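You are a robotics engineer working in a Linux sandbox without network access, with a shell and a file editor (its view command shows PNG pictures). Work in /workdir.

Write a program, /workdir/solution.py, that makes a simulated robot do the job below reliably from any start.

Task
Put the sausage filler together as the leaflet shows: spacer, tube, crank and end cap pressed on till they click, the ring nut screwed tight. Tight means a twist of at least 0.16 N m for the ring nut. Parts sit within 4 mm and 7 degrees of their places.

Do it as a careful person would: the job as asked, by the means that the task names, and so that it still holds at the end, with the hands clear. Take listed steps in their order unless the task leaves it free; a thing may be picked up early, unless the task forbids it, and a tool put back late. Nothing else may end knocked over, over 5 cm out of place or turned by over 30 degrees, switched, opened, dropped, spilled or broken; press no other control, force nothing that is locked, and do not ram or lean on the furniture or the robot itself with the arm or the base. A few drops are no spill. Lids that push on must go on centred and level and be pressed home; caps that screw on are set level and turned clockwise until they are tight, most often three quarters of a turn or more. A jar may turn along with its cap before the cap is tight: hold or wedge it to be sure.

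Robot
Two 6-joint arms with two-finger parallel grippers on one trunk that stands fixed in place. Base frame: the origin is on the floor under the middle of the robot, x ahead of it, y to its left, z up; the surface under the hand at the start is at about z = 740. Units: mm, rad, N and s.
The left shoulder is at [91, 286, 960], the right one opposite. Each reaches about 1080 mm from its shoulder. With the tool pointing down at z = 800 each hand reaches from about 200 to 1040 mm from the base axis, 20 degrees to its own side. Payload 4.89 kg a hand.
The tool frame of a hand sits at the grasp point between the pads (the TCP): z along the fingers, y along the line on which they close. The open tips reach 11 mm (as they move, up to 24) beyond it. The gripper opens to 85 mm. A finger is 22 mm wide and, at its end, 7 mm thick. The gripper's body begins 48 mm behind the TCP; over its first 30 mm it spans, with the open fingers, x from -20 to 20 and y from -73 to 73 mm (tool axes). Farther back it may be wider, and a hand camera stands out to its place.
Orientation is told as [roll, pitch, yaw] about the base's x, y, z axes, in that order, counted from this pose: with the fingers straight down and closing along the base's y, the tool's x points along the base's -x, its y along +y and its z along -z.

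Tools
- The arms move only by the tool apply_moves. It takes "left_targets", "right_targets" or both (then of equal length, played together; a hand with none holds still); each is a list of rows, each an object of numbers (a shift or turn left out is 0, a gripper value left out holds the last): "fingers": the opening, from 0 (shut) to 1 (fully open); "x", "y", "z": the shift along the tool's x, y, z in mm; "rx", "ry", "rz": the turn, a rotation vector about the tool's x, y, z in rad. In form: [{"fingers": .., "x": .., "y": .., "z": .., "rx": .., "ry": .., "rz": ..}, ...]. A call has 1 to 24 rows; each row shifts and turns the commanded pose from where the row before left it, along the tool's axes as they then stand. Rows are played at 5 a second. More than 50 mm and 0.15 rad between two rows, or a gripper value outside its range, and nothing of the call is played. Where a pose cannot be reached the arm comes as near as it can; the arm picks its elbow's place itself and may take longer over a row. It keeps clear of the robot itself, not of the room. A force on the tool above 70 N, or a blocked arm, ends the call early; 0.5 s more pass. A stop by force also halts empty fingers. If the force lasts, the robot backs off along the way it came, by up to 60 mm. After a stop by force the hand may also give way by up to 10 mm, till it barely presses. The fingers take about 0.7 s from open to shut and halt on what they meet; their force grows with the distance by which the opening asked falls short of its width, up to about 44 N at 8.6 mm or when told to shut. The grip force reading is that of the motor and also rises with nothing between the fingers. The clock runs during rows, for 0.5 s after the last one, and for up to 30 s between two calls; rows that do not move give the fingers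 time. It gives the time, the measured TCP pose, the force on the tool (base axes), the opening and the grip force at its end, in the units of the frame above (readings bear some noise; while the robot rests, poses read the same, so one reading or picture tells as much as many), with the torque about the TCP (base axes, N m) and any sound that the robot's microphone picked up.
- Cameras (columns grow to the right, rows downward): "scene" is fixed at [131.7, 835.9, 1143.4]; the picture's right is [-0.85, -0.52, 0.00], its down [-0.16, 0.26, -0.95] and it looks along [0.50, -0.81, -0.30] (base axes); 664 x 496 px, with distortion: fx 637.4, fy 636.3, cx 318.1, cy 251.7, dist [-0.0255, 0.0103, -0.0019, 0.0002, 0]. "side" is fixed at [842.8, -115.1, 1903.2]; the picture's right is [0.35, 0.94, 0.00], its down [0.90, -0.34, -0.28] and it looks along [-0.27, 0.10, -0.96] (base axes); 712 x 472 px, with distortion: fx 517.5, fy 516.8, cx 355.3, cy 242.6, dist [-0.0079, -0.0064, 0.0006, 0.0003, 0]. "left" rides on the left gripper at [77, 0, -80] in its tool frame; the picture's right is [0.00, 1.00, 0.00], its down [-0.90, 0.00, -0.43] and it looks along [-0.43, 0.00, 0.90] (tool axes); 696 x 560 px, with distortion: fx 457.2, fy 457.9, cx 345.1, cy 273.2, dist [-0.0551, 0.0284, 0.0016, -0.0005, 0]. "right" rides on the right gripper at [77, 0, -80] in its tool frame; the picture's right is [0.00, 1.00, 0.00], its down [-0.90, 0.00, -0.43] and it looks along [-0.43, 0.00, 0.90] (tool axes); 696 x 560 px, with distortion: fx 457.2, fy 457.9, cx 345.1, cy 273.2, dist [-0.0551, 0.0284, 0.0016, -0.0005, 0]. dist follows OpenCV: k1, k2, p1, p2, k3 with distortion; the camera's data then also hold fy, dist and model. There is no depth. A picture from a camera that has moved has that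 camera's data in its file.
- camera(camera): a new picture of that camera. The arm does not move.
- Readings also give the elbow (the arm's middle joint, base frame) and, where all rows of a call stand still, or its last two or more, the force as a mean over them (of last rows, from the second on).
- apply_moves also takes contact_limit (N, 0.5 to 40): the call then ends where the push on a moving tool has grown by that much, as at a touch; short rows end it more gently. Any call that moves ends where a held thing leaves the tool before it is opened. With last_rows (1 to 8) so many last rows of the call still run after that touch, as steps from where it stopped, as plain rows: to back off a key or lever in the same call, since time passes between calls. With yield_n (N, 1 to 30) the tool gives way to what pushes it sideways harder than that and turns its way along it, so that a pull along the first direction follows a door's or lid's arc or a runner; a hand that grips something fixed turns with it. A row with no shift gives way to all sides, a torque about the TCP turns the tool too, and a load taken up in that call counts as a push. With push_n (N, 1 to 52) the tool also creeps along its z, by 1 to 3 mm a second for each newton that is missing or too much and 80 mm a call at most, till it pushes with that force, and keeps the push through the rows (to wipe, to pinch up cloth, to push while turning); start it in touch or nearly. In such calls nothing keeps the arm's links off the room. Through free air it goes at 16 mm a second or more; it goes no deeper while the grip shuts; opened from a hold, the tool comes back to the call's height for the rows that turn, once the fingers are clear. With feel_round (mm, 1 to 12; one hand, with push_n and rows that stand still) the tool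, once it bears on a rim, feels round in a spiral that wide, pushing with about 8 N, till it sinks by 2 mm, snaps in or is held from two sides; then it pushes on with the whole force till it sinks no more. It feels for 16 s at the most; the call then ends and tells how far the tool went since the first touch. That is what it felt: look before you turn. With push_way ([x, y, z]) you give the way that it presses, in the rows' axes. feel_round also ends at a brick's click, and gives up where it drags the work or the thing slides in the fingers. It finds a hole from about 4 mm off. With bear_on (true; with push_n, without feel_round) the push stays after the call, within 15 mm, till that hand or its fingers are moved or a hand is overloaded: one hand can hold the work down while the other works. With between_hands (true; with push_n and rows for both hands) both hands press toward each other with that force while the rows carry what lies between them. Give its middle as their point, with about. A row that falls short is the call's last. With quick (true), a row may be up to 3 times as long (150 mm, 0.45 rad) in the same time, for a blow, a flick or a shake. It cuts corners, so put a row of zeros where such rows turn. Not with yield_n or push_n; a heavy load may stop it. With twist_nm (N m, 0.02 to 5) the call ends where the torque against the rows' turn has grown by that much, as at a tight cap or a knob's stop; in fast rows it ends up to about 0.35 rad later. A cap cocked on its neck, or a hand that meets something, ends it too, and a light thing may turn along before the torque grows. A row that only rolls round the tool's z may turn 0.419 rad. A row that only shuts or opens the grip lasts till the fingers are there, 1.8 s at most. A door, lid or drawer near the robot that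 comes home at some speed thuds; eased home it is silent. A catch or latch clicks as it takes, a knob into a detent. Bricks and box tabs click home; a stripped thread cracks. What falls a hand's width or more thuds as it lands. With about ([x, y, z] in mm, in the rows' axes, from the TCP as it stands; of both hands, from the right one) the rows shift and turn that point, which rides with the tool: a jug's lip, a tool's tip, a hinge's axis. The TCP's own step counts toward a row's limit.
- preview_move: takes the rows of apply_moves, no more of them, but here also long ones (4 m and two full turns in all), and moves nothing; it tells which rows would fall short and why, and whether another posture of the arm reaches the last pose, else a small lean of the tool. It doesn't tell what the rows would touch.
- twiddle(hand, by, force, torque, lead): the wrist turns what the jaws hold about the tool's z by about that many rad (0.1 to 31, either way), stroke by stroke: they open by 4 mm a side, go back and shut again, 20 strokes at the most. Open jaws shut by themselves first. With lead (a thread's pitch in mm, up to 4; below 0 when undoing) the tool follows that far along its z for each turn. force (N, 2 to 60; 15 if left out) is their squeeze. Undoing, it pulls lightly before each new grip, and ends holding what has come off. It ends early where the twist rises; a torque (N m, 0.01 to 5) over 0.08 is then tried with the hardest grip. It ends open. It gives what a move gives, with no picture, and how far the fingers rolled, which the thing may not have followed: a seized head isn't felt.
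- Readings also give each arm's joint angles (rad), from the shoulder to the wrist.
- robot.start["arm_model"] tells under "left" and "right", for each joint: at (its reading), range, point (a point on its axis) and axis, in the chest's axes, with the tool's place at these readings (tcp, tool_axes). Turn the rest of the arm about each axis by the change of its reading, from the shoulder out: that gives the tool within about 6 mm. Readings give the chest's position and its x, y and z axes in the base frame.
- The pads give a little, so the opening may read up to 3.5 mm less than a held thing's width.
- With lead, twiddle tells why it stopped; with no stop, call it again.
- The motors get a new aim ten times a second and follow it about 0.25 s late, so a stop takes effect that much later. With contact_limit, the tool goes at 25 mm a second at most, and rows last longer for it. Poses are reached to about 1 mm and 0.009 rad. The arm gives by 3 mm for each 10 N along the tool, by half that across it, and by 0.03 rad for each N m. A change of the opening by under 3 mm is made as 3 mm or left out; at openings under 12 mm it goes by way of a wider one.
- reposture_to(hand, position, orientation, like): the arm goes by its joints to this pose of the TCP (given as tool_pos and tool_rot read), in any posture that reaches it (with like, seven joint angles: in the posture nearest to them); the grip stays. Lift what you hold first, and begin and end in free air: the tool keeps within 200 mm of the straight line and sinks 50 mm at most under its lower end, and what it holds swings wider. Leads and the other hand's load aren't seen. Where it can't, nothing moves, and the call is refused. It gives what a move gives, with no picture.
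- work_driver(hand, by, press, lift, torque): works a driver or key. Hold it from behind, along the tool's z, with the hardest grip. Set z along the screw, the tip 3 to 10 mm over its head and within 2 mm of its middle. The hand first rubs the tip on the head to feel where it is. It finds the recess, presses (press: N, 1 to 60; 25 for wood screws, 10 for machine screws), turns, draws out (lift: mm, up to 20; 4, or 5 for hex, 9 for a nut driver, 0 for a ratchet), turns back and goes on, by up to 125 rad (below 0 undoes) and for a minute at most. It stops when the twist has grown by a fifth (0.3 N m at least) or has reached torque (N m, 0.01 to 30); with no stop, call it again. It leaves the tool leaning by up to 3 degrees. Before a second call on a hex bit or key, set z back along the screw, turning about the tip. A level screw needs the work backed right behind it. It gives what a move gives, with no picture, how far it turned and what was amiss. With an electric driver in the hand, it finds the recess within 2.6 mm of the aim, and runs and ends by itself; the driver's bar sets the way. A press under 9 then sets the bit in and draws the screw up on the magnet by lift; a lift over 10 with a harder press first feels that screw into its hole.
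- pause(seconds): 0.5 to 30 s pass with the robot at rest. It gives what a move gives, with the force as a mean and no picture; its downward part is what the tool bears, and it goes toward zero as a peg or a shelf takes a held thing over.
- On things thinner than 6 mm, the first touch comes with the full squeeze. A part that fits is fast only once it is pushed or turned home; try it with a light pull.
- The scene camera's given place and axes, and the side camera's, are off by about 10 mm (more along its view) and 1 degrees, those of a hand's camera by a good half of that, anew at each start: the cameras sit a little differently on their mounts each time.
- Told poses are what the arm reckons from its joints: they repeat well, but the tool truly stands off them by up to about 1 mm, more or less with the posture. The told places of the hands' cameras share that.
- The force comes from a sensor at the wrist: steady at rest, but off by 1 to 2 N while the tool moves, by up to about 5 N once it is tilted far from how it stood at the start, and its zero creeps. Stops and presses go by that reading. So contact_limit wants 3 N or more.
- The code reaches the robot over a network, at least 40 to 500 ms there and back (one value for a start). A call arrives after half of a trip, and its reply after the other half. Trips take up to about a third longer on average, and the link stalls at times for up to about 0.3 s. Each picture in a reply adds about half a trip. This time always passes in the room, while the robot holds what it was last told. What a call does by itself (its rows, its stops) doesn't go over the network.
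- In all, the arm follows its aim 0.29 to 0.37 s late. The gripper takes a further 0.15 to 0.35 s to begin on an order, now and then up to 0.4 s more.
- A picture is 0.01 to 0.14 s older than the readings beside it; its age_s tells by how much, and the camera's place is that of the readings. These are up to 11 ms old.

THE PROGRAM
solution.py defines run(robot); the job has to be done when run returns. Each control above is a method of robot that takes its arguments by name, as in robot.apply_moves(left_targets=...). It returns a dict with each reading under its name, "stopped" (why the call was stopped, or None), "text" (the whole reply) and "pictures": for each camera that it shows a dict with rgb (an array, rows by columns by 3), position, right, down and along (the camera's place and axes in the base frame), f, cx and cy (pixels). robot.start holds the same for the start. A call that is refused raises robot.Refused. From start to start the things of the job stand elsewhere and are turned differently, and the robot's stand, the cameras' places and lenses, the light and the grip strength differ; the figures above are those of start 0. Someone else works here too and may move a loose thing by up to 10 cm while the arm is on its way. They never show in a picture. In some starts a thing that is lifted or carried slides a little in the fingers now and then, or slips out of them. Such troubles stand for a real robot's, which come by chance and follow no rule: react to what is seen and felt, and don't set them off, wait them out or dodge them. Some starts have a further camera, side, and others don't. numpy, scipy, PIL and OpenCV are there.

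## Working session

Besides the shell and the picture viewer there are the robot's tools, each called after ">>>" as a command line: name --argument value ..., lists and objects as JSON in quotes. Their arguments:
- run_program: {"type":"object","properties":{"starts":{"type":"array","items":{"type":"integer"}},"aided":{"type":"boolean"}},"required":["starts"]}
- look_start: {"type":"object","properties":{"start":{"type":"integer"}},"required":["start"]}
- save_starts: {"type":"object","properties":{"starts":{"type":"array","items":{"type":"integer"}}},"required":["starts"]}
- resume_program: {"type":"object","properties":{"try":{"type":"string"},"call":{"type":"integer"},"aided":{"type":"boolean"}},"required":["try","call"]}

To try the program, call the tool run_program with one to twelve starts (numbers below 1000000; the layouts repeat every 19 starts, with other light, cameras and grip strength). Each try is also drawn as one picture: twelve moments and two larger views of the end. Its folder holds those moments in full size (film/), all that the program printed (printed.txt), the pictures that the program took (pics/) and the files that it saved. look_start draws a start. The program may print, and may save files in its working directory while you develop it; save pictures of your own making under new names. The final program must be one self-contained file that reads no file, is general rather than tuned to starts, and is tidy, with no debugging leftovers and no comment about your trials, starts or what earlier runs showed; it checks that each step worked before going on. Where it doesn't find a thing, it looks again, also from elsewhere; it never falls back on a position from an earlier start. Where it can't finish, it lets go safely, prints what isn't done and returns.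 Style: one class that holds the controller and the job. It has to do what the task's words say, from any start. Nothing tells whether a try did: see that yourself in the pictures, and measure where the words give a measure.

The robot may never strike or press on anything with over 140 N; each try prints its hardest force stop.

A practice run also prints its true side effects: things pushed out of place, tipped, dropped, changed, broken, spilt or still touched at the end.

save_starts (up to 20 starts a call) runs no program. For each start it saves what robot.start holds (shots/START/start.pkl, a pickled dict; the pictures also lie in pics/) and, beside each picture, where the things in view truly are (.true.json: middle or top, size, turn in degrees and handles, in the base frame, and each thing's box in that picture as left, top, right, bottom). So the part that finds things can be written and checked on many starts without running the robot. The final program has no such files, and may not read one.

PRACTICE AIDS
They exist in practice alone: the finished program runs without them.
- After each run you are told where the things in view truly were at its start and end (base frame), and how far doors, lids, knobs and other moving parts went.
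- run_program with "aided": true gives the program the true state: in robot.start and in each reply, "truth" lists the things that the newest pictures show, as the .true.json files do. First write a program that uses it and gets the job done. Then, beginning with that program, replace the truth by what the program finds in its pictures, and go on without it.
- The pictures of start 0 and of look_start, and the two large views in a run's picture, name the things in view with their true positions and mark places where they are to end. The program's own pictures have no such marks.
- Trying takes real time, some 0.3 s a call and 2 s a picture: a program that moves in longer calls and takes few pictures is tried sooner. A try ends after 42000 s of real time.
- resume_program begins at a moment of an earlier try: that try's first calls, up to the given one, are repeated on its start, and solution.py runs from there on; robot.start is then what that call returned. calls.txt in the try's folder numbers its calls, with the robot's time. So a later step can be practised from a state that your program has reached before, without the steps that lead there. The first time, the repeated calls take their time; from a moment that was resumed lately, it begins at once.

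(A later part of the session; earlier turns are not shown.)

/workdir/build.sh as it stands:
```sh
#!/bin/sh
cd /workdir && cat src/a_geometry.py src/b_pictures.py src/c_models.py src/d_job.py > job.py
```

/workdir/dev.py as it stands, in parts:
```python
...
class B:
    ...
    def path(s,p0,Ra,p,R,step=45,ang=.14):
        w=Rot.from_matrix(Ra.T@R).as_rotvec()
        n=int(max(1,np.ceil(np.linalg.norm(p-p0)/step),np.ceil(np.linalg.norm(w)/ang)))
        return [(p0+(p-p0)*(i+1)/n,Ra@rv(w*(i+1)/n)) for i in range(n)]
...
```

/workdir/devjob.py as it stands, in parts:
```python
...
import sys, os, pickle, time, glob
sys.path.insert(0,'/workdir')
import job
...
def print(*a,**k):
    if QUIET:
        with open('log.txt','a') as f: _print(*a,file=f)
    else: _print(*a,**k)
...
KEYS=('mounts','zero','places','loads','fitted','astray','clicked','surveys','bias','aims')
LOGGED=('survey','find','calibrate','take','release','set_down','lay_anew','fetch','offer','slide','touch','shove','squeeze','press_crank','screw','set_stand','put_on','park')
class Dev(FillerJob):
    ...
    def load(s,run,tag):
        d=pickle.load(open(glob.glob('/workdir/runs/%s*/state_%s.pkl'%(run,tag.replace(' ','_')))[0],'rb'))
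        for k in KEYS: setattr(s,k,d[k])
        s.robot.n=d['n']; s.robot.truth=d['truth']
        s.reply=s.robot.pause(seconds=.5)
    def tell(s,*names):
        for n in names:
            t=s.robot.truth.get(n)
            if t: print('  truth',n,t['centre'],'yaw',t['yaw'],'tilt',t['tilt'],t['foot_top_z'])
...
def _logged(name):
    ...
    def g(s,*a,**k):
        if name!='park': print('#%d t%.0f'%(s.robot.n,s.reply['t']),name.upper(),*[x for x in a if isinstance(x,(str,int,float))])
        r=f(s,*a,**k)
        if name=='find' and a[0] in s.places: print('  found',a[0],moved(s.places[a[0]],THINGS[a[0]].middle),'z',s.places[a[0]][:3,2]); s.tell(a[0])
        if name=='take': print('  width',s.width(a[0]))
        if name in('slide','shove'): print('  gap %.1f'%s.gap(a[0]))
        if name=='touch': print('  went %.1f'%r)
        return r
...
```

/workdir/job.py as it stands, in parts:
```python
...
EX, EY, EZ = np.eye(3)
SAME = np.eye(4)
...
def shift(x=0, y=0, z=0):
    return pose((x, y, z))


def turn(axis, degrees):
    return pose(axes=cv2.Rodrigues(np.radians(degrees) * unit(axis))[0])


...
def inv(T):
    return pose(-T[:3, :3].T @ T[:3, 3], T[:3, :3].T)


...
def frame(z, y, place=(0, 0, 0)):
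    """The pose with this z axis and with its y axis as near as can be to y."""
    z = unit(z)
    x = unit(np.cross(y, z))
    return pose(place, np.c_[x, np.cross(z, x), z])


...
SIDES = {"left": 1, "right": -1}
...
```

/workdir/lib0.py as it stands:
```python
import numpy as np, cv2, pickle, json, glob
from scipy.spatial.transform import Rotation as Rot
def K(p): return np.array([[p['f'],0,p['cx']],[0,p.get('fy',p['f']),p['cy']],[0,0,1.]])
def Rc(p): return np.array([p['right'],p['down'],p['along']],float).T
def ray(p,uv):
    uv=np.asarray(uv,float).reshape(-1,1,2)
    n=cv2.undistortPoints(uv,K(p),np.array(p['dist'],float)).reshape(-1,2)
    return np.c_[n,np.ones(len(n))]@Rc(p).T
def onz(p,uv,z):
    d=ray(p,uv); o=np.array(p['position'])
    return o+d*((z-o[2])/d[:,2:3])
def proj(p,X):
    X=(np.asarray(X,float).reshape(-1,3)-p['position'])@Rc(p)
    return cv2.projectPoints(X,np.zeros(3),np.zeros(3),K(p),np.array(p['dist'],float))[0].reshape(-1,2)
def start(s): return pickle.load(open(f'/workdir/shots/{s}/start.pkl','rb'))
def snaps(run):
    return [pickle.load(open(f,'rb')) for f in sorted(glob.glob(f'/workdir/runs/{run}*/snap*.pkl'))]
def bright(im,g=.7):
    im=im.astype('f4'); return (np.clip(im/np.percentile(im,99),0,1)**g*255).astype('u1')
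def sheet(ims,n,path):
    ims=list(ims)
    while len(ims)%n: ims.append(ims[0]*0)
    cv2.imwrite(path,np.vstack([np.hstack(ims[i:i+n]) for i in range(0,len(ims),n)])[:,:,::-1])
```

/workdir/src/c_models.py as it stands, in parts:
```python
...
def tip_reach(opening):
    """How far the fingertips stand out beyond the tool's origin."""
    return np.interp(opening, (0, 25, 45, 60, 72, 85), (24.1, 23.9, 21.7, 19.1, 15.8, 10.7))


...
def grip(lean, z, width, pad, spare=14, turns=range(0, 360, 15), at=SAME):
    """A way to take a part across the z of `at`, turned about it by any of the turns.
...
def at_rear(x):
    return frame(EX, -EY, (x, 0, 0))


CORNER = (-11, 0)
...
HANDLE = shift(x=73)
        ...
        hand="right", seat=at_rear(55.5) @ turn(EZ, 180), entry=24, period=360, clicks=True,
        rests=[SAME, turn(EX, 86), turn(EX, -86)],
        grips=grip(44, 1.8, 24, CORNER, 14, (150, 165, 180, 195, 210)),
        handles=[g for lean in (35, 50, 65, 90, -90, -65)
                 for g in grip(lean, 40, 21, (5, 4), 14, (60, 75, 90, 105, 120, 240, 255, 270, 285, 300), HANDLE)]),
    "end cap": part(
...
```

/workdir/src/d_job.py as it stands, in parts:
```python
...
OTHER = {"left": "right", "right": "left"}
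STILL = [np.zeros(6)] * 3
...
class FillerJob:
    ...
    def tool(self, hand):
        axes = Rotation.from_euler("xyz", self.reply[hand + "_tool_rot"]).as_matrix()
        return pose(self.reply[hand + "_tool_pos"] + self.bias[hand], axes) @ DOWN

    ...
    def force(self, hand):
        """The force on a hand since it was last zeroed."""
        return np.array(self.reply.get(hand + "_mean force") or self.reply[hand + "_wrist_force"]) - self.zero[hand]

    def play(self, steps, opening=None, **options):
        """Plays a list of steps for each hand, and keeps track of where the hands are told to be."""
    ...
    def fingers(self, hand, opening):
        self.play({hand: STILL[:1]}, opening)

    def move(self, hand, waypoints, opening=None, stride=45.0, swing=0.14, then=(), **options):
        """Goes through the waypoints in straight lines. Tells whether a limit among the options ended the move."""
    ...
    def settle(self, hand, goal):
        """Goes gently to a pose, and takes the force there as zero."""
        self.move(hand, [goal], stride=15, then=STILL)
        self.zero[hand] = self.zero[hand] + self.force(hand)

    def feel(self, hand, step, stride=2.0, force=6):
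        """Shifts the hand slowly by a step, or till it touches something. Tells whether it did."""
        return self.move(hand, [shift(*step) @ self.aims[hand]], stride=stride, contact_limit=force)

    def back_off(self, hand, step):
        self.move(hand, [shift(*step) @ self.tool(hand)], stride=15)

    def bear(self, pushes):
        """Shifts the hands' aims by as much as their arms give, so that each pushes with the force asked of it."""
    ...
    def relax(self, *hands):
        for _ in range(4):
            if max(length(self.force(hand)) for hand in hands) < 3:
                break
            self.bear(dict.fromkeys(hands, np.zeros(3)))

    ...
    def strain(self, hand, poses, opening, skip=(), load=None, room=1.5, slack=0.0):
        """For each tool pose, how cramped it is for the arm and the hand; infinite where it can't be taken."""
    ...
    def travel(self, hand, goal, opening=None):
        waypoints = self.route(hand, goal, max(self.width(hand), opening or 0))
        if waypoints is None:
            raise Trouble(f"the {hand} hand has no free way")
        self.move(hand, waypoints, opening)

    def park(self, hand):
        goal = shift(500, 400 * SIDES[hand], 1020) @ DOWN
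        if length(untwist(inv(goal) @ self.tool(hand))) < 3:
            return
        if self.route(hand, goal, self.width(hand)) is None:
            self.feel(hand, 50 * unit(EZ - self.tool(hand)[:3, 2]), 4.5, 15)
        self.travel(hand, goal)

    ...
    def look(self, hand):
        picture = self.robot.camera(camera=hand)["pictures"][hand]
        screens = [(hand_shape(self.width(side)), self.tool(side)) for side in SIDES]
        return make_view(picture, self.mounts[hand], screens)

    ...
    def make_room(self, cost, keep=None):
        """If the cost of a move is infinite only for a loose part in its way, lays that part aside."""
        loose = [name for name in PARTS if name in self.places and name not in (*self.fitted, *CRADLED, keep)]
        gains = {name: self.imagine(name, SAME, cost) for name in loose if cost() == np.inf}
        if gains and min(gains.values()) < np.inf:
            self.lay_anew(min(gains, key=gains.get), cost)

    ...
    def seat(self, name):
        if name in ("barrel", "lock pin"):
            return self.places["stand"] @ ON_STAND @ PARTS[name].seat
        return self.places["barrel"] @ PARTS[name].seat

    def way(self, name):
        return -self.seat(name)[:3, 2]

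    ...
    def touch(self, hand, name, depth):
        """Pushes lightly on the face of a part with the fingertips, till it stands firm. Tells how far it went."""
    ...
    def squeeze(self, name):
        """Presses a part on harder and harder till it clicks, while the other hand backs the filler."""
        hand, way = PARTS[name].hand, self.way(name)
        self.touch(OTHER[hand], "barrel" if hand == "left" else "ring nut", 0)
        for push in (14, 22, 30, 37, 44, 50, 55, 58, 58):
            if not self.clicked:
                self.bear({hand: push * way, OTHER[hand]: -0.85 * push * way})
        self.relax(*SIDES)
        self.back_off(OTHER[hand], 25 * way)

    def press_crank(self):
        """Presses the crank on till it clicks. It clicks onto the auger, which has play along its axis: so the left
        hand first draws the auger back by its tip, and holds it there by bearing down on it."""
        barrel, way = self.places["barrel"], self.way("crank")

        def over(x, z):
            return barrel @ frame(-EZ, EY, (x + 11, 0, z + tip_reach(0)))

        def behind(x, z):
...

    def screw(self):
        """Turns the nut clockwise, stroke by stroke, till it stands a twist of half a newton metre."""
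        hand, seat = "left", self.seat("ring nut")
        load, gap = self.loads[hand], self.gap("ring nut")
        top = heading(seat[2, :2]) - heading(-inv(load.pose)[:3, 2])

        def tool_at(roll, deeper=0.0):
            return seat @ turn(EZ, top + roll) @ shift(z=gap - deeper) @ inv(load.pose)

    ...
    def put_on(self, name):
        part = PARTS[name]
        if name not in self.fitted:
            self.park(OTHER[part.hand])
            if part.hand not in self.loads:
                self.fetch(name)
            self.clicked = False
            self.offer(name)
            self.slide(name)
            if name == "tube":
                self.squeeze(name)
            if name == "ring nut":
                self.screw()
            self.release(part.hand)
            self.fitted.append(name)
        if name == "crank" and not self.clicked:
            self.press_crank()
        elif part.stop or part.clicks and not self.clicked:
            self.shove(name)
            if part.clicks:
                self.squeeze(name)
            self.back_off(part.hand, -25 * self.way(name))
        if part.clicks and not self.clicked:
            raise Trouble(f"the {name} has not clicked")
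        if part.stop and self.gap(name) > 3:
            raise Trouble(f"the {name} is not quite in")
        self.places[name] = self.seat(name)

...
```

```bash
cd /workdir && python - <<'E'
p='src/c_models.py'; s=open(p).read()
s=s.replace("rests=[SAME, turn(EX, 86), turn(EX, -86)],","rests=[SAME, turn(EY, 3.5) @ turn(EX, 86), turn(EY, 3.5) @ turn(EX, -86)],")
s=s.replace("for lean in (35, 50, 65, 90, -90, -65)\n                 for g in grip(lean, 40, 21, (5, 4), 14, (60, 75, 90, 105, 120, 240, 255, 270, 285, 300), HANDLE)]),",
"for lean in (35, 45, 55, 65, 90, -90)\n                 for g in grip(lean, 40, 21, (5, 5), 14, (70, 80, 90, 100, 110, 250, 260, 270, 280, 290), HANDLE)]),")
open(p,'w').write(s)
p='src/d_job.py'; s=open(p).read()
a=s.index("    def press_crank(self):"); b=s.index("    def screw(self):")
s=s[:a]+'''    def astride(self, x, z):
        """The tool pose with the shut fingers upright, their tips z above the barrel's axis and from x backward."""
        return self.places["barrel"] @ frame(-EZ, EY, (x + 11, 0, z + tip_reach(0)))

    def draw_auger(self):
        """Pinches the auger's tip and draws it back as far as it goes. Tells where the face of the crank's hub is."""
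        self.travel("left", self.astride(84, 70))
        self.fingers("left", 13)
        self.settle("left", self.astride(84, -6))
        self.feel("left", 20 * self.way("crank"), 1.5, 5)
        face = (inv(self.places["barrel"]) @ self.tool("left"))[0, 3] - 11
        self.settle("left", self.astride(face + 1.5, -6))
        self.fingers("left", 0)
        self.feel("left", -6 * self.way("crank"), 1, 5)
        self.fingers("left", 16)
        self.move("left", [self.astride(face + 5.5, 16)], stride=10)
        return face

    def hold_auger(self, x, radius, force):
        """Bears down on the auger or on what sits on it, so that friction holds it. Tells how far its axis sinks."""
        self.fingers("left", 0)
        self.settle("left", self.astride(x, radius + 11))
        self.feel("left", -18 * EZ, 1.5)
        self.play({"left": STILL}, push_n=force, bear_on=True)
        return (self.astride(x, radius) - self.tool("left"))[2, 3]

    def press_held(self, way):
        """Pushes harder and harder with the right hand till it clicks, then takes both hands off the filler."""
        for push in (14, 22, 29, 35, 41, 47, 53):
            if not self.clicked:
                self.bear({"right": push * way})
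        self.relax("right")
        self.back_off("right", -90 * way)
        self.relax("left")
        self.back_off("left", 60 * EZ)

    def press_crank(self):
        """The crank clicks onto the auger, which has play along its axis and has to be held at its rear stop."""
        def behind(x, z):
            at = self.places["barrel"] @ shift(z=z) @ at_rear(x)
            return grip(20, 0, 17, CORNER, at=at)[0].tool @ turn(EZ, 180)

        self.make_room(lambda: self.strain("right", [behind(x, -6.5) for x in (150, 110, 76)], 17, self.fitted).sum())
        self.park("right")
        low = -2.5 - self.hold_auger(self.draw_auger() + 5.5, 3, 40)
        self.travel("right", behind(150, low))
        self.fingers("right", 17)
        self.settle("right", behind(100, low))
        self.feel("right", 34 * self.way("crank"), 1.5, 5)
        self.press_held(self.way("crank"))

    def press_cap(self):
        """The push on the cap would drive the auger out of the crank's catch, unless the auger is held."""
        self.park("right")
        self.travel("left", self.astride(51, 80))
        sunk = self.hold_auger(51, 12, 50)
        self.places["end cap"] = shift(z=-1.6 * sunk) @ self.seat("end cap") @ shift(z=sunk)
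        self.touch("right", "end cap", 2)
        self.press_held(self.way("end cap"))

'''+s[b:]
s=s.replace('''            self.press_crank()
        elif''','''            self.press_crank()
        elif name == "end cap" and not self.clicked:
            self.press_cap()
        elif''')
s=s.replace('''        self.touch(OTHER[hand], "barrel" if hand == "left" else "ring nut", 0)
''','''        self.touch(OTHER[hand], "barrel", 0)
''')
open(p,'w').write(s)
E
./build.sh; sed -i "s/'press_crank','screw'/'press_crank','press_cap','hold_auger','screw'/; s/if name=='touch': print/if name in('touch','hold_auger'): print/" devjob.py; cat > solution.py <<'E'
import sys; sys.path.insert(0,'/workdir')
from devjob import *
class X(Dev):
    def press_held(s,way):
        s.robot.loud=True
        for push in (14,18,22,29,35,41,47,53,58):
            s.bear({'right':push*way}); print('   push',push,s.force('right'),'left F',s.force('left'))
        s.relax('right'); s.back_off('right',-90*way); s.relax('left'); s.back_off('left',60*EZ)
def run(robot):
    j=X(robot); j.load('038_start46','crank'); j.put_on('end cap'); j.robot.camera(camera='left'); j.tell('barrel','auger','crank','end cap')
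E
```

```text
(no output)
```

>>> resume_program --try "038_start46" --call 355 --aided true

```text
start 46: the program ran to its end; ended at 979 s after 50 calls; force stops 0; side effects: none; picture: runs/039_start46/film.png
truly, at the start (base frame, mm): filler stand middle [673.0, -73.0, 790.0], turned -164.0 degrees; filler barrel middle [797.0, -324.0, 807.0], turned -87.0 degrees; lock pin middle [605.0, 164.0, 763.0], turned -93.0 degrees; feed auger middle [805.0, 206.0, 767.0], turned -3.0 degrees; thrust collar middle [572.0, -363.0, 749.0], turned -102.0 degrees; feed hopper middle [796.0, -463.0, 768.0], turned -162.0 degrees; meat pusher middle [686.0, -462.0, 789.0], turned 125.0 degrees; star spacer middle [687.0, 289.0, 752.0], turned -37.0 degrees; sausage tube middle [703.0, 155.0, 782.0], turned -93.0 degrees; ring nut middle [575.0, 291.0, 759.0], turned -175.0 degrees; hand crank middle [683.0, -359.0, 774.0], turned -89.0 degrees; end cap middle [647.0, -562.0, 749.0], turned 48.0 degrees; orange tray middle [708.0, -382.0, 755.0], turned -89.0 degrees; green tray middle [701.0, 220.0, 754.0], turned -93.0 degrees; sausage filler leaflet middle [1002.0, -181.0, 873.0], turned -90.0 degrees
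truly, at the end (base frame, mm): filler stand middle [660.0, -30.0, 790.0], turned -90.0 degrees; filler barrel middle [661.0, -34.0, 875.0], turned -88.0 degrees; lock pin middle [653.0, -30.0, 823.0], turned -89.0 degrees; feed auger middle [661.0, -48.0, 867.0], turned 0.0 degrees; thrust collar middle [661.0, -84.0, 866.0], turned 0.0 degrees; feed hopper middle [796.0, -463.0, 768.0], turned -162.0 degrees; meat pusher middle [686.0, -462.0, 789.0], turned 125.0 degrees; star spacer middle [661.0, 12.0, 868.0], turned -180.0 degrees; sausage tube middle [661.0, 50.0, 868.0], turned 0.0 degrees; ring nut middle [661.0, 13.0, 868.0], turned 0.0 degrees; hand crank middle [662.0, -120.0, 831.0], turned 1.0 degrees; end cap middle [662.0, -112.0, 867.0], turned -180.0 degrees; orange tray middle [708.0, -382.0, 755.0], turned -89.0 degrees; sausage filler leaflet middle [1002.0, -181.0, 873.0], turned -90.0 degrees; pressure plate middle [677.0, -374.0, 557.0], turned 90.0 degrees; teal tray middle [772.0, -374.0, 539.0], turned 90.0 degrees
```

```bash
cd /workdir && sed -n '/PRESS_CAP/,$p' runs/039_start46/log.txt | cut -c1-200
```

```text
#374 t906 PRESS_CAP
#376 t915 HOLD_AUGER 51 12 50
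  #379 t921.7 l 12 {'contact_limit': 6} [663.6, -96.4, 902.7] F [0.5, -0.3, 1.5] T [0.02, 0.08, 0.01] w 0.0 stopped in row 12 (left hand): CONTACT 
  went 4.1
#380 t923 TOUCH right end cap 2
  #385 t935.6 r 9 {'contact_limit': 6} [666.8, -149.6, 868.4] F [-4.1, 1.0, -1.8] T [-0.02, -0.23, -0.15] w 0.0 stopped in row 8 (right hand): CONTACT 
  went 1.8
  #386 t937.8 r 6  [665.7, -149.2, 868.6] F [-1.96, -4.51, -2.2] T [-0.07, -0.28, -0.23] w 0.0  
   push 14 [ 1.12 -7.26  0.03] left F [-4.87 -5.67 49.21]
  #387 t940.0 r 6  [666.2, -148.9, 868.3] F [-3.41, -10.34, -0.15] T [-0.06, -0.25, -0.15] w 0.0  
   push 18 [ -0.33 -13.09   2.08] left F [-4.69 -5.37 49.12]
  #388 t942.3 r 6  [666.1, -148.6, 868.5] F [-2.83, -15.41, -0.34] T [-0.12, -0.23, -0.11] w 0.0  
   push 22 [  0.25 -18.16   1.89] left F [-4.87 -4.91 49.35]
  #389 t944.5 r 6  [666.1, -147.8, 869.1] F [-2.99, -16.77, 0.94] T [-0.11, -0.22, -0.09] w 0.0  {'heard': 'snap'}
   push 29 [  0.09 -19.52   3.17] left F [-4.83 -4.75 49.29]
  #390 t946.8 r 6  [666.0, -147.5, 869.2] F [-2.19, -23.8, 1.7] T [-0.07, -0.18, -0.05] w 0.0  {'heard': 'pop'}
   push 35 [  0.89 -26.55   3.93] left F [-4.82 -4.39 49.01]
  #391 t949.0 r 6  [666.1, -147.0, 869.4] F [-2.95, -30.93, 3.85] T [-0.16, -0.2, 0.0] w 0.0  {'heard': 'snap'}
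   push 41 [  0.13 -33.68   6.08] left F [-4.77 -3.35 49.2 ]
  #392 t951.3 r 6  [666.3, -146.6, 869.8] F [-2.29, -37.59, 2.49] T [-0.21, -0.21, 0.02] w 0.0  {'heard': 'pop'}
   push 47 [  0.79 -40.34   4.72] left F [-5.13 -2.27 49.55]
  #393 t953.5 r 6  [666.2, -146.0, 870.1] F [-1.39, -43.17, 0.55] T [-0.32, -0.19, 0.05] w 0.0  
   push 53 [  1.69 -45.92   2.78] left F [-5.66 -0.96 50.03]
  #394 t955.7 r 6  [666.2, -145.9, 870.1] F [-1.96, -47.28, 2.49] T [-0.31, -0.21, 0.04] w 0.0  
   push 58 [  1.12 -50.03   4.72] left F [-5.55 -0.72 49.95]
  #395 t958.0 r 6  [666.1, -146.1, 870.1] F [-2.12, -19.71, -6.57] T [-0.28, -0.2, -0.07] w 0.0  
  #396 t960.2 r 6  [666.0, -146.7, 869.9] F [-2.2, -7.49, -8.36] T [-0.23, -0.23, -0.13] w 0.0  
  #397 t962.5 r 6  [666.1, -147.1, 869.4] F [-2.39, -3.94, -6.47] T [-0.14, -0.22, -0.17] w 0.0  
  #398 t964.7 r 6  [666.2, -147.3, 870.1] F [-2.66, -0.63, -4.66] T [-0.07, -0.24, -0.2] w 0.0  
  #399 t967.2 r 7  [666.6, -234.9, 870.2] F [-3.4, 3.3, -2.4] T [-0.04, -0.22, -0.19] w 0.0  
  #400 t969.4 l 6  [663.3, -99.5, 899.6] F [0.55, -6.67, 22.23] T [0.05, 0.14, 0.02] w 0.0  
  #401 t971.6 l 6  [663.2, -99.5, 899.7] F [0.11, -2.31, 11.44] T [0.07, 0.1, 0.03] w 0.0  
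  #402 t973.9 l 6  [662.9, -99.2, 900.0] F [1.66, -1.34, 5.87] T [0.04, 0.07, 0.0] w 0.0  
  #403 t976.1 l 6  [662.9, -99.1, 900.2] F [1.08, -0.05, 2.44] T [0.03, 0.1, 0.0] w 0.0  
  #404 t978.0 l 4  [663.1, -98.6, 959.2] F [1.0, 0.1, 0.0] T [-0.02, 0.13, 0.01] w 0.0  
  truth barrel [661.0, -34.0, 875.0] yaw -88.0 tilt 90 [811.0, 938.0]
  truth auger [661.0, -48.0, 867.0] yaw 0.0 tilt 90 [844.0, 891.0]
  truth crank [662.0, -120.0, 831.0] yaw 1.0 tilt 90 [782.0, 879.0]
  truth end cap [662.0, -112.0, 867.0] yaw -180.0 tilt 90 [852.0, 883.0]
```

```bash
cd /workdir && cat > solution.py <<'E'
import sys; sys.path.insert(0,'/workdir')
from devjob import *
def ramp(j,way,ns):
    for n in ns:
        j.play({'right':STILL*2},push_n=n,push_way=[float(v) for v in way@j.tool('right')[:3,:3]],bear_on=True)
        print('   push',n,j.force('right'),'left F',j.force('left'),j.reply.get('heard'),j.reply['right_tool_pos'])
def run(robot):
    j=Dev(robot); j.load('038_start46','end cap'); j.aims={h:j.tool(h) for h in SIDES}
    way=j.way('end cap')
    j.touch('right','end cap',2)
    j.play({'right':STILL},push_n=3,push_way=[float(v) for v in way@j.tool('right')[:3,:3]],bear_on=True)
    j.touch('left','ring nut',0)
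    j.play({'left':STILL*2},push_n=14,push_way=[float(v) for v in -way@j.tool('left')[:3,:3]],bear_on=True)
    ramp(j,way,[8,10,12,13,14,15,16,17,18,19,20,21,22,23,24,25,26,28,30,32,26,20,14,8,2])
    j.robot.camera(camera='left'); j.tell('barrel','auger','crank','end cap')
E
```

```text
(no output)
```

>>> resume_program --try "038_start46" --call 373 --aided true

```text
start 46: the program ran to its end; ended at 989 s after 39 calls; force stops 0; side effects: sf nut is still touched; sf cap is still touched; picture: runs/040_start46/film.png
truly, at the start (base frame, mm): filler stand middle [673.0, -73.0, 790.0], turned -164.0 degrees; filler barrel middle [797.0, -324.0, 807.0], turned -87.0 degrees; lock pin middle [605.0, 164.0, 763.0], turned -93.0 degrees; feed auger middle [805.0, 206.0, 767.0], turned -3.0 degrees; thrust collar middle [572.0, -363.0, 749.0], turned -102.0 degrees; feed hopper middle [796.0, -463.0, 768.0], turned -162.0 degrees; meat pusher middle [686.0, -462.0, 789.0], turned 125.0 degrees; star spacer middle [687.0, 289.0, 752.0], turned -37.0 degrees; sausage tube middle [703.0, 155.0, 782.0], turned -93.0 degrees; ring nut middle [575.0, 291.0, 759.0], turned -175.0 degrees; hand crank middle [683.0, -359.0, 774.0], turned -89.0 degrees; end cap middle [647.0, -562.0, 749.0], turned 48.0 degrees; orange tray middle [708.0, -382.0, 755.0], turned -89.0 degrees; green tray middle [701.0, 220.0, 754.0], turned -93.0 degrees; sausage filler leaflet middle [1002.0, -181.0, 873.0], turned -90.0 degrees
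truly, at the end (base frame, mm): filler stand middle [661.0, -30.0, 790.0], turned -90.0 degrees; filler barrel middle [661.0, -35.0, 875.0], turned -90.0 degrees; lock pin middle [653.0, -30.0, 823.0], turned -89.0 degrees; feed auger middle [662.0, -47.0, 867.0], turned 1.0 degrees; feed hopper middle [796.0, -463.0, 768.0], turned -162.0 degrees; meat pusher middle [686.0, -462.0, 789.0], turned 125.0 degrees; star spacer middle [661.0, 12.0, 868.0], turned 180.0 degrees; sausage tube middle [661.0, 50.0, 868.0], turned 1.0 degrees; ring nut middle [661.0, 12.0, 868.0], turned 0.0 degrees; hand crank middle [662.0, -119.0, 830.0], turned 32.0 degrees; end cap middle [662.0, -112.0, 867.0], turned 180.0 degrees; green tray middle [700.0, 220.0, 754.0], turned -93.0 degrees; orange tray middle [708.0, -382.0, 755.0], turned -89.0 degrees; mould ring middle [670.0, 91.0, 553.0], turned 90.0 degrees; sausage filler leaflet middle [1002.0, -181.0, 873.0], turned -90.0 degrees; mould ring middle [670.0, 174.0, 553.0], turned 90.0 degrees
```

```bash
cd /workdir && grep -v "^  #" runs/040_start46/log.txt | cut -c1-200
```

```text
#393 t906 TOUCH right end cap 2
  went 1.0
#399 t917 TOUCH left ring nut 0
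  went 0.7
   push 8 [-0.08 -9.32  0.68] left F [-1.9  12.53  1.27] None [664.3, -147.0, 876.5]
   push 10 [ -0.52 -12.26   0.36] left F [-1.91 12.72  1.28] None [664.2, -146.9, 876.7]
   push 12 [ -0.93 -14.12   0.55] left F [-1.7  12.81  1.17] None [664.3, -146.7, 876.7]
   push 13 [ -0.89 -15.49   0.42] left F [-1.78 13.11  1.04] None [664.3, -146.6, 876.8]
   push 14 [ -1.2  -16.1    0.75] left F [-1.8  13.34  1.11] None [664.3, -146.3, 876.8]
   push 15 [ -0.78 -16.36   0.41] left F [-0.66 13.13  0.24] None [664.1, -145.4, 876.4]
   push 16 [ -0.88 -18.61   0.44] left F [-0.02 12.91 -0.57] None [664.5, -145.1, 876.9]
   push 17 [ -1.3  -19.53   1.03] left F [ 0.1  12.93 -0.55] None [664.9, -145.1, 876.7]
   push 18 [ -1.37 -18.64   1.7 ] left F [ 0.05 12.78 -0.45] pop, snap [664.3, -143.3, 877.0]
   push 19 [ -1.96 -21.78   1.68] left F [ 0.02 12.9  -0.57] None [664.4, -143.1, 877.2]
   push 20 [ -2.04 -22.41   1.78] left F [ 0.06 13.02 -0.61] None [664.5, -143.1, 877.2]
   push 21 [ -1.7  -23.44   1.73] left F [ 0.09 13.15 -0.67] None [664.4, -143.0, 877.5]
   push 22 [ -2.04 -25.09   1.77] left F [ 0.1  13.32 -0.86] None [664.7, -143.1, 877.8]
   push 23 [ -2.35 -25.98   1.93] left F [ 0.06 13.43 -1.01] None [664.8, -143.1, 877.9]
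   push 24 [ -2.31 -25.97   1.99] left F [ 0.05 13.45 -1.  ] None [664.8, -143.1, 877.9]
   push 25 [ -2.27 -27.61   2.53] left F [-0.31 13.32 -0.87] None [664.7, -143.1, 877.7]
   push 26 [ -2.7  -28.85   2.95] left F [-1.02 12.92 -0.97] None [664.8, -143.0, 877.8]
   push 28 [ -2.95 -30.15   3.2 ] left F [-0.98 13.05 -1.03] None [664.9, -142.9, 878.1]
   push 30 [ -3.17 -32.48   3.66] left F [-0.97 13.25 -1.07] None [665.0, -142.8, 878.0]
   push 32 [ -2.56 -33.94   3.95] left F [-0.29 12.78 -1.33] None [664.9, -142.1, 878.4]
   push 26 [ -2.17 -29.83   3.23] left F [ 0.6  11.55 -1.22] None [665.1, -142.3, 878.0]
   push 20 [ -1.   -24.39   1.82] left F [-0.4  11.92 -0.57] None [664.9, -143.0, 877.6]
   push 14 [ -0.29 -18.09   0.36] left F [-0.7  11.92 -0.35] None [664.7, -143.2, 877.2]
   push 8 [ -0.86 -12.16   1.12] left F [-0.55 11.5  -0.17] None [664.6, -143.4, 876.9]
   push 2 [ 0.17 -7.23  1.08] left F [-0.06 11.05  0.85] None [664.4, -144.9, 876.6]
  truth barrel [661.0, -35.0, 875.0] yaw -90.0 tilt 90 [811.0, 938.0]
  truth auger [662.0, -47.0, 867.0] yaw 1.0 tilt 90 [843.0, 891.0]
  truth crank [662.0, -119.0, 830.0] yaw 27.0 tilt 90 [782.0, 879.0]
  truth end cap [662.0, -112.0, 867.0] yaw 180.0 tilt 90 [851.0, 882.0]
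```

```bash
cd /workdir && cat > solution.py <<'E'
import sys; sys.path.insert(0,'/workdir')
from devjob import *
def ramp(j,way,ns):
    for n in ns:
        j.play({'right':STILL*2},push_n=n,push_way=[float(v) for v in way@j.tool('right')[:3,:3]],bear_on=True)
        print('   push',n,j.force('right'),'left F',j.force('left'),j.reply.get('heard'),j.reply['right_tool_pos'])
        if j.reply.get('heard'): break
    j.play({'right':STILL*2},push_n=2,push_way=[float(v) for v in way@j.tool('right')[:3,:3]])
    j.aims['right']=j.tool('right'); j.back_off('right',-30*way)
def run(robot):
    j=Dev(robot); j.load('038_start46','crank'); j.aims={h:j.tool(h) for h in SIDES}
    way=j.way('end cap'); j.robot.loud=False
    for mode in ('hub','none'):
        if mode=='hub':
            j.park('right'); j.travel('left',j.astride(57.5,80)); sunk=j.hold_auger(57.5,12,50)
        else:
            sunk=0; j.park('right'); j.touch('left','ring nut',0)
            j.play({'left':STILL*2},push_n=14,push_way=[float(v) for v in -way@j.tool('left')[:3,:3]],bear_on=True)
        j.places['end cap']=shift(z=-1.3*sunk)@j.seat('end cap')@shift(z=sunk-10)
        j.touch('right','end cap',2)
        ramp(j,way,range(8,50,2)); del j.places['end cap']
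        j.aims['left']=j.tool('left'); j.relax('left'); j.back_off('left',40*EZ if mode=='hub' else 30*way)
        if mode=='hub': j.clicked=False; j.press_crank()
E
```

```text
(no output)
```

>>> resume_program --try "038_start46" --call 355 --aided true

```text
start 46: the program ran to its end; ended at 1048 s after 79 calls; force stops 0; side effects: none; picture: runs/041_start46/film.png
truly, at the start (base frame, mm): filler stand middle [673.0, -73.0, 790.0], turned -164.0 degrees; filler barrel middle [797.0, -324.0, 807.0], turned -87.0 degrees; lock pin middle [605.0, 164.0, 763.0], turned -93.0 degrees; feed auger middle [805.0, 206.0, 767.0], turned -3.0 degrees; thrust collar middle [572.0, -363.0, 749.0], turned -102.0 degrees; feed hopper middle [796.0, -463.0, 768.0], turned -162.0 degrees; meat pusher middle [686.0, -462.0, 789.0], turned 125.0 degrees; star spacer middle [687.0, 289.0, 752.0], turned -37.0 degrees; sausage tube middle [703.0, 155.0, 782.0], turned -93.0 degrees; ring nut middle [575.0, 291.0, 759.0], turned -175.0 degrees; hand crank middle [683.0, -359.0, 774.0], turned -89.0 degrees; end cap middle [647.0, -562.0, 749.0], turned 48.0 degrees; orange tray middle [708.0, -382.0, 755.0], turned -89.0 degrees; green tray middle [701.0, 220.0, 754.0], turned -93.0 degrees; sausage filler leaflet middle [1002.0, -181.0, 873.0], turned -90.0 degrees
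truly, at the end (base frame, mm): filler stand middle [660.0, -30.0, 790.0], turned -90.0 degrees; filler barrel middle [661.0, -35.0, 875.0], turned -89.0 degrees; lock pin middle [652.0, -31.0, 823.0], turned -88.0 degrees; feed auger middle [661.0, -47.0, 867.0], turned 1.0 degrees; feed hopper middle [796.0, -463.0, 768.0], turned -162.0 degrees; meat pusher middle [686.0, -462.0, 789.0], turned 125.0 degrees; sausage tube middle [659.0, 50.0, 868.0], turned 1.0 degrees; ring nut middle [660.0, 12.0, 868.0], turned 1.0 degrees; hand crank middle [662.0, -121.0, 830.0], turned 120.0 degrees; green tray middle [700.0, 220.0, 754.0], turned -93.0 degrees; orange tray middle [708.0, -382.0, 755.0], turned -89.0 degrees; mould ring middle [670.0, 91.0, 553.0], turned 90.0 degrees; mould ring middle [670.0, 174.0, 553.0], turned 90.0 degrees; sausage filler leaflet middle [1002.0, -181.0, 873.0], turned -90.0 degrees; patty punch middle [670.0, 257.0, 568.0], turned 90.0 degrees; grey tray middle [772.0, 174.0, 536.0], turned 90.0 degrees
```

```bash
cd /workdir && grep -v "^  #.*CONTACT" runs/041_start46/log.txt | cut -c1-200
```

```text
#358 t869 HOLD_AUGER 57.5 12 50
  went 5.1
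#362 t878 TOUCH right end cap 2
  went 2.3
   push 8 [-1.02 -8.6  -1.48] left F [-4.77 -3.9  48.3 ] None [663.5, -136.5, 867.1]
   push 10 [ -3.34 -12.06   0.41] left F [-4.49 -3.13 48.43] None [663.6, -136.0, 867.0]
   push 12 [ -2.9  -13.37   0.33] left F [-4.49 -2.95 48.69] None [662.9, -135.3, 866.3]
   push 14 [ -3.69 -16.31  -0.98] left F [-4.46 -2.61 48.9 ] None [663.0, -135.2, 866.4]
   push 16 [ -5.19 -17.93  -0.79] left F [-4.18 -2.52 48.89] None [663.1, -134.4, 865.8]
  #373 t903.9 r 6 {'push_n': 18, 'bear_on': True} [662.7, -133.4, 865.4] F [-8.34, -16.71, -3.5] T [-0.37, -0.23, -0.02] w 0.0  {'heard': 'pop'}
   push 18 [ -4.61 -19.43  -1.08] left F [-4.1  -2.3  48.25] pop [662.7, -133.4, 865.4]
#380 t918 PRESS_CRANK
#390 t943 HOLD_AUGER 74.8538365814733 3 40
  went 6.5
  #401 t972.8 r 6  [660.8, -129.6, 856.0] F [-4.39, -17.12, -1.48] T [0.32, -0.32, -0.88] w 17.6  {'heard': 'snap'}
#411 t998 TOUCH left ring nut 0
  went 2.8
#417 t1012 TOUCH right end cap 2
  went -1.3
   push 8 [ 0.81 -8.99  3.83] left F [-2.34 11.86  2.07] None [663.2, -136.1, 877.6]
   push 10 [  0.89 -10.99   4.53] left F [-2.39 11.94  2.04] None [663.5, -134.8, 878.0]
   push 12 [  0.86 -13.36   4.93] left F [-2.58 11.69  1.93] None [663.7, -134.3, 878.6]
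   push 14 [  0.49 -16.04   6.17] left F [-2.68 11.92  1.72] None [663.8, -133.8, 878.8]
   push 16 [  1.02 -17.61   6.5 ] left F [-2.74 12.33  1.56] None [663.6, -132.9, 879.0]
  #428 t1035.8 r 6 {'push_n': 18, 'bear_on': True} [664.0, -130.4, 880.3] F [-1.87, -15.9, 5.46] T [-0.12, -0.28, -0.23] w 0.0  {'heard': 'pop, pop'}
   push 18 [  1.31 -18.52   7.18] left F [-2.87 12.34  1.16] pop, pop [664.0, -130.4, 880.3]
  #429 t1038.1 r 6 {'push_n': 2} [664.0, -131.6, 879.1] F [-0.44, -5.11, 6.11] T [-0.06, -0.31, -0.28] w 0.0  {'heard': 'snap'}
```

```bash
cd /workdir
cat > solution.py <<'E'
import sys; sys.path.insert(0,'/workdir')
from devjob import *
def ramp(j,way,ns):
    for n in ns:
        j.play({'right':STILL*2},push_n=n,push_way=[float(v) for v in way@j.tool('right')[:3,:3]],bear_on=True)
        v=j.look('right'); j.robot.camera(camera='left')
        print('   push',n,'t',j.reply['t'],j.force('right'),'left F',j.force('left'),j.reply.get('heard'),j.reply['right_tool_pos'],j.robot.truth['auger']['centre'],j.robot.truth['barrel']['centre'])
    j.play({'right':STILL*2},push_n=2,push_way=[float(v) for v in way@j.tool('right')[:3,:3]])
    j.aims['right']=j.tool('right'); j.back_off('right',-30*way)
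def run(robot):
    j=Dev(robot); j.load('038_start46','thrust collar'); j.aims={h:j.tool(h) for h in SIDES}
    way=j.way('end cap'); j.park('right')
    j.travel('left',j.astride(66,70)); j.fingers('left',16); j.settle('left',j.astride(70,-6)); j.fingers('left',0); j.feel('left',-6*way,1,5); j.fingers('left',16)
    j.move('left',[j.astride(49,30)],stride=10)
    sunk=j.hold_auger(49,12,52)
    j.places['end cap']=shift(z=-1.5*sunk)@j.seat('end cap')@shift(z=sunk-10)
    j.touch('right','end cap',2)
    ramp(j,way,[4,8,8,12,12,16,16,20,20,24,24,28,28,32,32,36,36,40])
E
```

```text
(no output)
```

>>> resume_program --try "038_start46" --call 306 --aided true

```text
start 46: the program ran to its end; ended at 853 s after 74 calls; force stops 0; side effects: sf washer is still touched; picture: runs/042_start46/film.png
truly, at the start (base frame, mm): filler stand middle [673.0, -73.0, 790.0], turned -164.0 degrees; filler barrel middle [797.0, -324.0, 807.0], turned -87.0 degrees; lock pin middle [605.0, 164.0, 763.0], turned -93.0 degrees; feed auger middle [805.0, 206.0, 767.0], turned -3.0 degrees; thrust collar middle [572.0, -363.0, 749.0], turned -102.0 degrees; feed hopper middle [796.0, -463.0, 768.0], turned -162.0 degrees; meat pusher middle [686.0, -462.0, 789.0], turned 125.0 degrees; star spacer middle [687.0, 289.0, 752.0], turned -37.0 degrees; sausage tube middle [703.0, 155.0, 782.0], turned -93.0 degrees; ring nut middle [575.0, 291.0, 759.0], turned -175.0 degrees; hand crank middle [683.0, -359.0, 774.0], turned -89.0 degrees; end cap middle [647.0, -562.0, 749.0], turned 48.0 degrees; orange tray middle [708.0, -382.0, 755.0], turned -89.0 degrees; green tray middle [701.0, 220.0, 754.0], turned -93.0 degrees; sausage filler leaflet middle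 [1002.0, -181.0, 873.0], turned -90.0 degrees
truly, at the end (base frame, mm): filler stand middle [660.0, -30.0, 790.0], turned -90.0 degrees; filler barrel middle [661.0, -37.0, 875.0], turned -89.0 degrees; lock pin middle [653.0, -30.0, 823.0], turned -89.0 degrees; feed auger middle [661.0, -49.0, 868.0], turned 10.0 degrees; thrust collar middle [662.0, -86.0, 863.0], turned 8.0 degrees; feed hopper middle [796.0, -463.0, 768.0], turned -162.0 degrees; meat pusher middle [686.0, -462.0, 789.0], turned 125.0 degrees; star spacer middle [661.0, 10.0, 871.0], turned 173.0 degrees; sausage tube middle [661.0, 48.0, 874.0], turned 6.0 degrees; ring nut middle [661.0, 10.0, 872.0], turned 4.0 degrees; hand crank middle [683.0, -359.0, 774.0], turned -89.0 degrees; end cap middle [647.0, -562.0, 749.0], turned 48.0 degrees; orange tray middle [708.0, -382.0, 755.0], turned -89.0 degrees; sausage filler leaflet middle [1002.0, -181.0, 873.0], turned -90.0 degrees; green tray middle [700.0, 220.0, 754.0], turned -93.0 degrees; pressure plate middle [677.0, -374.0, 557.0], turned 90.0 degrees
```

```bash
cd /workdir && cat runs/042_start46/log.txt | cut -c1-200
```

```text
  #313 t760.7 l 6 {'contact_limit': 5} [662.3, -116.1, 886.7] F [-0.7, 1.2, 1.1] T [0.11, -0.05, 0.02] w 6.0 stopped in row 6 (left hand): CONTACT 
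#315 t764 HOLD_AUGER 49 12 52
  #318 t771.9 l 12 {'contact_limit': 6} [662.2, -94.5, 902.3] F [0.1, 0.6, 2.9] T [0.0, 0.03, 0.02] w 0.0 stopped in row 12 (left hand): CONTACT 
  went 4.1
#319 t774 TOUCH right end cap 2
  #324 t785.6 r 8 {'contact_limit': 6} [666.3, -139.6, 869.8] F [-3.8, 1.7, -2.0] T [-0.08, -0.24, -0.17] w 0.0 stopped in row 7 (right hand): CONTACT 
  went 1.5
   push 4 t 787.8 [-0.79 -6.82  0.36] left F [-5.43 -1.64 49.52] None [666.1, -139.4, 870.5] [661.0, -51.0, 867.0] [661.0, -37.0, 875.0]
   push 8 t 791.4 [ -1.05 -10.49   0.47] left F [-5.9  -0.84 50.16] None [666.2, -139.0, 870.6] [661.0, -51.0, 867.0] [661.0, -37.0, 875.0]
   push 8 t 794.9 [ -1.46 -11.45   0.47] left F [-5.79 -0.16 50.29] None [666.2, -139.0, 870.7] [661.0, -51.0, 867.0] [661.0, -37.0, 875.0]
   push 12 t 798.5 [ -1.34 -14.44   0.5 ] left F [-5.64  0.1  50.41] None [666.2, -138.8, 870.8] [661.0, -51.0, 867.0] [661.0, -37.0, 875.0]
   push 12 t 802.0 [ -1.47 -14.93   0.47] left F [-5.42  0.12 50.4 ] None [666.2, -138.8, 870.9] [661.0, -51.0, 867.0] [661.0, -37.0, 875.0]
   push 16 t 805.5 [ -1.84 -18.44   0.49] left F [-5.21  0.59 50.48] None [666.2, -138.6, 870.9] [661.0, -51.0, 867.0] [661.0, -37.0, 875.0]
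   push 16 t 809.0 [ -1.89 -18.86   0.46] left F [-5.09  0.78 50.53] None [666.2, -138.4, 871.0] [661.0, -50.0, 867.0] [661.0, -37.0, 875.0]
   push 20 t 812.6 [ -2.21 -22.26   1.1 ] left F [-4.98  1.3  50.57] None [666.3, -138.2, 870.9] [661.0, -50.0, 867.0] [661.0, -37.0, 875.0]
   push 20 t 816.1 [ -2.9  -23.35   1.13] left F [-4.83  1.75 50.6 ] None [666.4, -138.0, 871.1] [661.0, -50.0, 867.0] [661.0, -37.0, 875.0]
   push 24 t 819.6 [ -2.93 -26.43   1.35] left F [-4.79  2.42 50.78] None [666.3, -137.7, 871.1] [661.0, -50.0, 867.0] [661.0, -37.0, 875.0]
   push 24 t 823.2 [ -3.24 -27.13   1.54] left F [-4.71  2.66 50.85] None [666.5, -137.5, 871.2] [661.0, -50.0, 868.0] [661.0, -37.0, 875.0]
   push 28 t 826.7 [ -3.68 -30.36   2.25] left F [-4.49  2.97 50.87] None [666.5, -137.2, 871.2] [661.0, -49.0, 868.0] [661.0, -37.0, 875.0]
   push 28 t 830.2 [ -4.1  -31.27   2.17] left F [-4.29  3.06 50.86] None [666.6, -137.0, 871.2] [661.0, -49.0, 868.0] [661.0, -37.0, 875.0]
   push 32 t 833.8 [ -4.43 -34.74   2.09] left F [-4.09  3.34 50.97] None [666.6, -136.7, 871.3] [661.0, -49.0, 868.0] [661.0, -37.0, 875.0]
   push 32 t 837.3 [ -4.62 -35.32   1.98] left F [-3.98  3.41 50.88] None [666.6, -136.7, 871.3] [661.0, -49.0, 868.0] [661.0, -37.0, 875.0]
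   push 36 t 840.9 [ -4.87 -38.62   1.89] left F [-3.89  3.72 50.92] None [666.7, -136.5, 871.5] [661.0, -49.0, 868.0] [661.0, -37.0, 875.0]
   push 36 t 844.4 [ -5.18 -39.22   2.02] left F [-3.71  3.68 50.84] None [666.7, -136.5, 871.5] [661.0, -49.0, 867.0] [661.0, -37.0, 875.0]
   push 40 t 847.9 [ -5.17 -42.47   1.73] left F [-3.66  4.07 51.02] None [666.6, -136.3, 871.6] [661.0, -49.0, 867.0] [661.0, -36.0, 875.0]
  #379 t851.5 r 6 {'push_n': 2} [665.9, -137.1, 870.8] F [-3.26, -9.12, -0.54] T [-0.08, -0.25, -0.18] w 0.0  {'heard': 'pop'}
  #380 t853.1 r 2  [665.9, -166.1, 870.2] F [-3.5, 3.8, -2.3] T [-0.11, -0.22, -0.17] w 0.0  {'heard': 'snap'}
```

```bash
cd /workdir
cat > solution.py <<'E'
import sys; sys.path.insert(0,'/workdir')
from devjob import *
def run(robot):
    j=Dev(robot); j.load('038_start46','crank'); j.aims={h:j.tool(h) for h in SIDES}
    way=j.way('end cap'); j.park('right')
    j.travel('left',j.astride(49,80)); sunk=j.hold_auger(49,12,52)
    j.places['end cap']=shift(z=-1.5*sunk)@j.seat('end cap')@shift(z=sunk-10)
    j.touch('right','end cap',2); j.robot.loud=True
    j.back_off('right',-3*way); home=j.aims['right']
    for L in (10,15,20,25,30,35,40):
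        j.move('right',[home],then=STILL*4)
        d=np.r_[way@j.tool('right')[:3,:3],0,0,0]
        j.play({'right':[2*d]*14+[-8*d]*2},contact_limit=L,last_rows=2)
        if j.reply.get('heard'): break
E
```

```text
(no output)
```

>>> resume_program --try "038_start46" --call 355 --aided true

```text
start 46: the program ran to its end; ended at 941 s after 27 calls; force stops 0; side effects: sf washer is still touched; picture: runs/043_start46/film.png
truly, at the start (base frame, mm): filler stand middle [673.0, -73.0, 790.0], turned -164.0 degrees; filler barrel middle [797.0, -324.0, 807.0], turned -87.0 degrees; lock pin middle [605.0, 164.0, 763.0], turned -93.0 degrees; feed auger middle [805.0, 206.0, 767.0], turned -3.0 degrees; thrust collar middle [572.0, -363.0, 749.0], turned -102.0 degrees; feed hopper middle [796.0, -463.0, 768.0], turned -162.0 degrees; meat pusher middle [686.0, -462.0, 789.0], turned 125.0 degrees; star spacer middle [687.0, 289.0, 752.0], turned -37.0 degrees; sausage tube middle [703.0, 155.0, 782.0], turned -93.0 degrees; ring nut middle [575.0, 291.0, 759.0], turned -175.0 degrees; hand crank middle [683.0, -359.0, 774.0], turned -89.0 degrees; end cap middle [647.0, -562.0, 749.0], turned 48.0 degrees; orange tray middle [708.0, -382.0, 755.0], turned -89.0 degrees; green tray middle [701.0, 220.0, 754.0], turned -93.0 degrees; sausage filler leaflet middle [1002.0, -181.0, 873.0], turned -90.0 degrees
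truly, at the end (base frame, mm): filler stand middle [660.0, -30.0, 790.0], turned -90.0 degrees; filler barrel middle [661.0, -37.0, 875.0], turned -88.0 degrees; lock pin middle [653.0, -30.0, 823.0], turned -88.0 degrees; feed auger middle [661.0, -51.0, 867.0], turned 10.0 degrees; feed hopper middle [796.0, -463.0, 768.0], turned -162.0 degrees; meat pusher middle [686.0, -462.0, 789.0], turned 125.0 degrees; sausage tube middle [661.0, 48.0, 874.0], turned 6.0 degrees; ring nut middle [661.0, 10.0, 872.0], turned 4.0 degrees; hand crank middle [661.0, -119.0, 825.0], turned 105.0 degrees; end cap middle [647.0, -562.0, 749.0], turned 48.0 degrees; orange tray middle [708.0, -382.0, 755.0], turned -89.0 degrees; sausage filler leaflet middle [1002.0, -181.0, 873.0], turned -90.0 degrees; green tray middle [700.0, 220.0, 754.0], turned -93.0 degrees; mould ring middle [670.0, 91.0, 553.0], turned 90.0 degrees; pressure plate middle [677.0, -374.0, 557.0], turned 90.0 degrees; teal tray middle [772.0, -374.0, 539.0], turned 90.0 degrees
```

```bash
cd /workdir && cat runs/043_start46/log.txt | cut -c1-250
```

```text
#358 t869 HOLD_AUGER 49 12 52
  #361 t875.9 l 12 {'contact_limit': 6} [661.4, -93.2, 901.8] F [0.2, 0.2, 2.7] T [-0.01, 0.01, 0.02] w 0.0 stopped in row 12 (left hand): CONTACT 
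  went 4.4
#362 t878 TOUCH right end cap 2
  #367 t888.5 r 9 {'contact_limit': 6} [665.5, -139.6, 868.5] F [-4.9, 0.9, -2.1] T [0.01, -0.3, -0.27] w 0.0 stopped in row 7 (right hand): CONTACT 
  went 0.6
  #368 t889.7 r 1  [664.6, -142.3, 869.6] F [-3.3, 3.3, -2.0] T [-0.08, -0.23, -0.17] w 0.0  
  #369 t893.4 r 13  [664.7, -142.3, 869.6] F [-3.43, 3.04, -1.96] T [-0.1, -0.23, -0.15] w 0.0  
  #370 t896.4 r 16 {'contact_limit': 10, 'last_rows': 2} [664.9, -155.1, 868.9] F [-3.6, 3.4, -2.7] T [-0.02, -0.22, -0.19] w 0.0  {'a touch in row 5; it went on from row 15': '', 'TEXT': ['a touch in row 5; it went on from row 15']}
  #371 t900.1 r 13  [665.0, -142.6, 869.5] F [-3.59, 2.33, -2.39] T [0.06, -0.25, -0.26] w 0.0  
  #372 t903.3 r 16 {'contact_limit': 15, 'last_rows': 2} [665.5, -154.9, 868.7] F [-3.6, 3.5, -2.1] T [-0.1, -0.25, -0.18] w 0.0  {'a touch in row 6; it went on from row 15': '', 'TEXT': ['a touch in row 6; it went on from row 15']}
  #373 t906.9 r 13  [665.3, -142.7, 869.3] F [-3.46, 3.04, -2.77] T [0.02, -0.23, -0.21] w 0.0  
  #374 t910.6 r 16 {'contact_limit': 20, 'last_rows': 2} [665.3, -154.5, 869.5] F [-3.2, 4.0, -2.8] T [-0.06, -0.19, -0.12] w 0.0  {'a touch in row 8; it went on from row 15': '', 'TEXT': ['a touch in row 8; it went on from row 15']}
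  #375 t914.2 r 13  [664.9, -143.0, 869.2] F [-3.32, 3.2, -2.07] T [-0.08, -0.25, -0.16] w 0.0  
  #376 t917.8 r 16 {'contact_limit': 25, 'last_rows': 2} [665.8, -154.2, 868.7] F [-2.6, 3.6, -2.3] T [-0.08, -0.16, -0.08] w 0.0  {'a touch in row 8; it went on from row 15': '', 'TEXT': ['a touch in row 8; it went on from row 15']}
  #377 t921.5 r 13  [664.9, -143.0, 869.3] F [-3.26, 2.64, -2.23] T [0.0, -0.27, -0.23] w 0.0  
  #378 t925.4 r 16 {'contact_limit': 30, 'last_rows': 2} [664.8, -153.8, 869.1] F [-3.0, 3.3, -2.0] T [-0.09, -0.2, -0.14] w 0.0  {'a touch in row 10; it went on from row 15': '', 'TEXT': ['a touch in row 10; it went on from row 15']}
  #379 t929.0 r 13  [665.0, -143.2, 869.0] F [-2.84, 2.65, -2.52] T [0.02, -0.19, -0.16] w 0.0  
  #380 t933.1 r 16 {'contact_limit': 35, 'last_rows': 2} [665.5, -153.6, 868.7] F [-2.6, 3.1, -2.1] T [-0.06, -0.16, -0.11] w 0.0  {'a touch in row 11; it went on from row 15': '', 'TEXT': ['a touch in row 11; it went on from row 15']}
  #381 t936.8 r 13  [664.9, -142.6, 869.1] F [-3.04, 2.47, -2.68] T [0.12, -0.18, -0.2] w 0.0  
  #382 t941.1 r 16 {'contact_limit': 40, 'last_rows': 2} [665.1, -153.5, 868.8] F [-3.2, 2.8, -2.7] T [0.04, -0.19, -0.19] w 0.0  {'a touch in row 12; it went on from row 15': '', 'TEXT': ['a touch in row 12; it went on from row 15']}
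```

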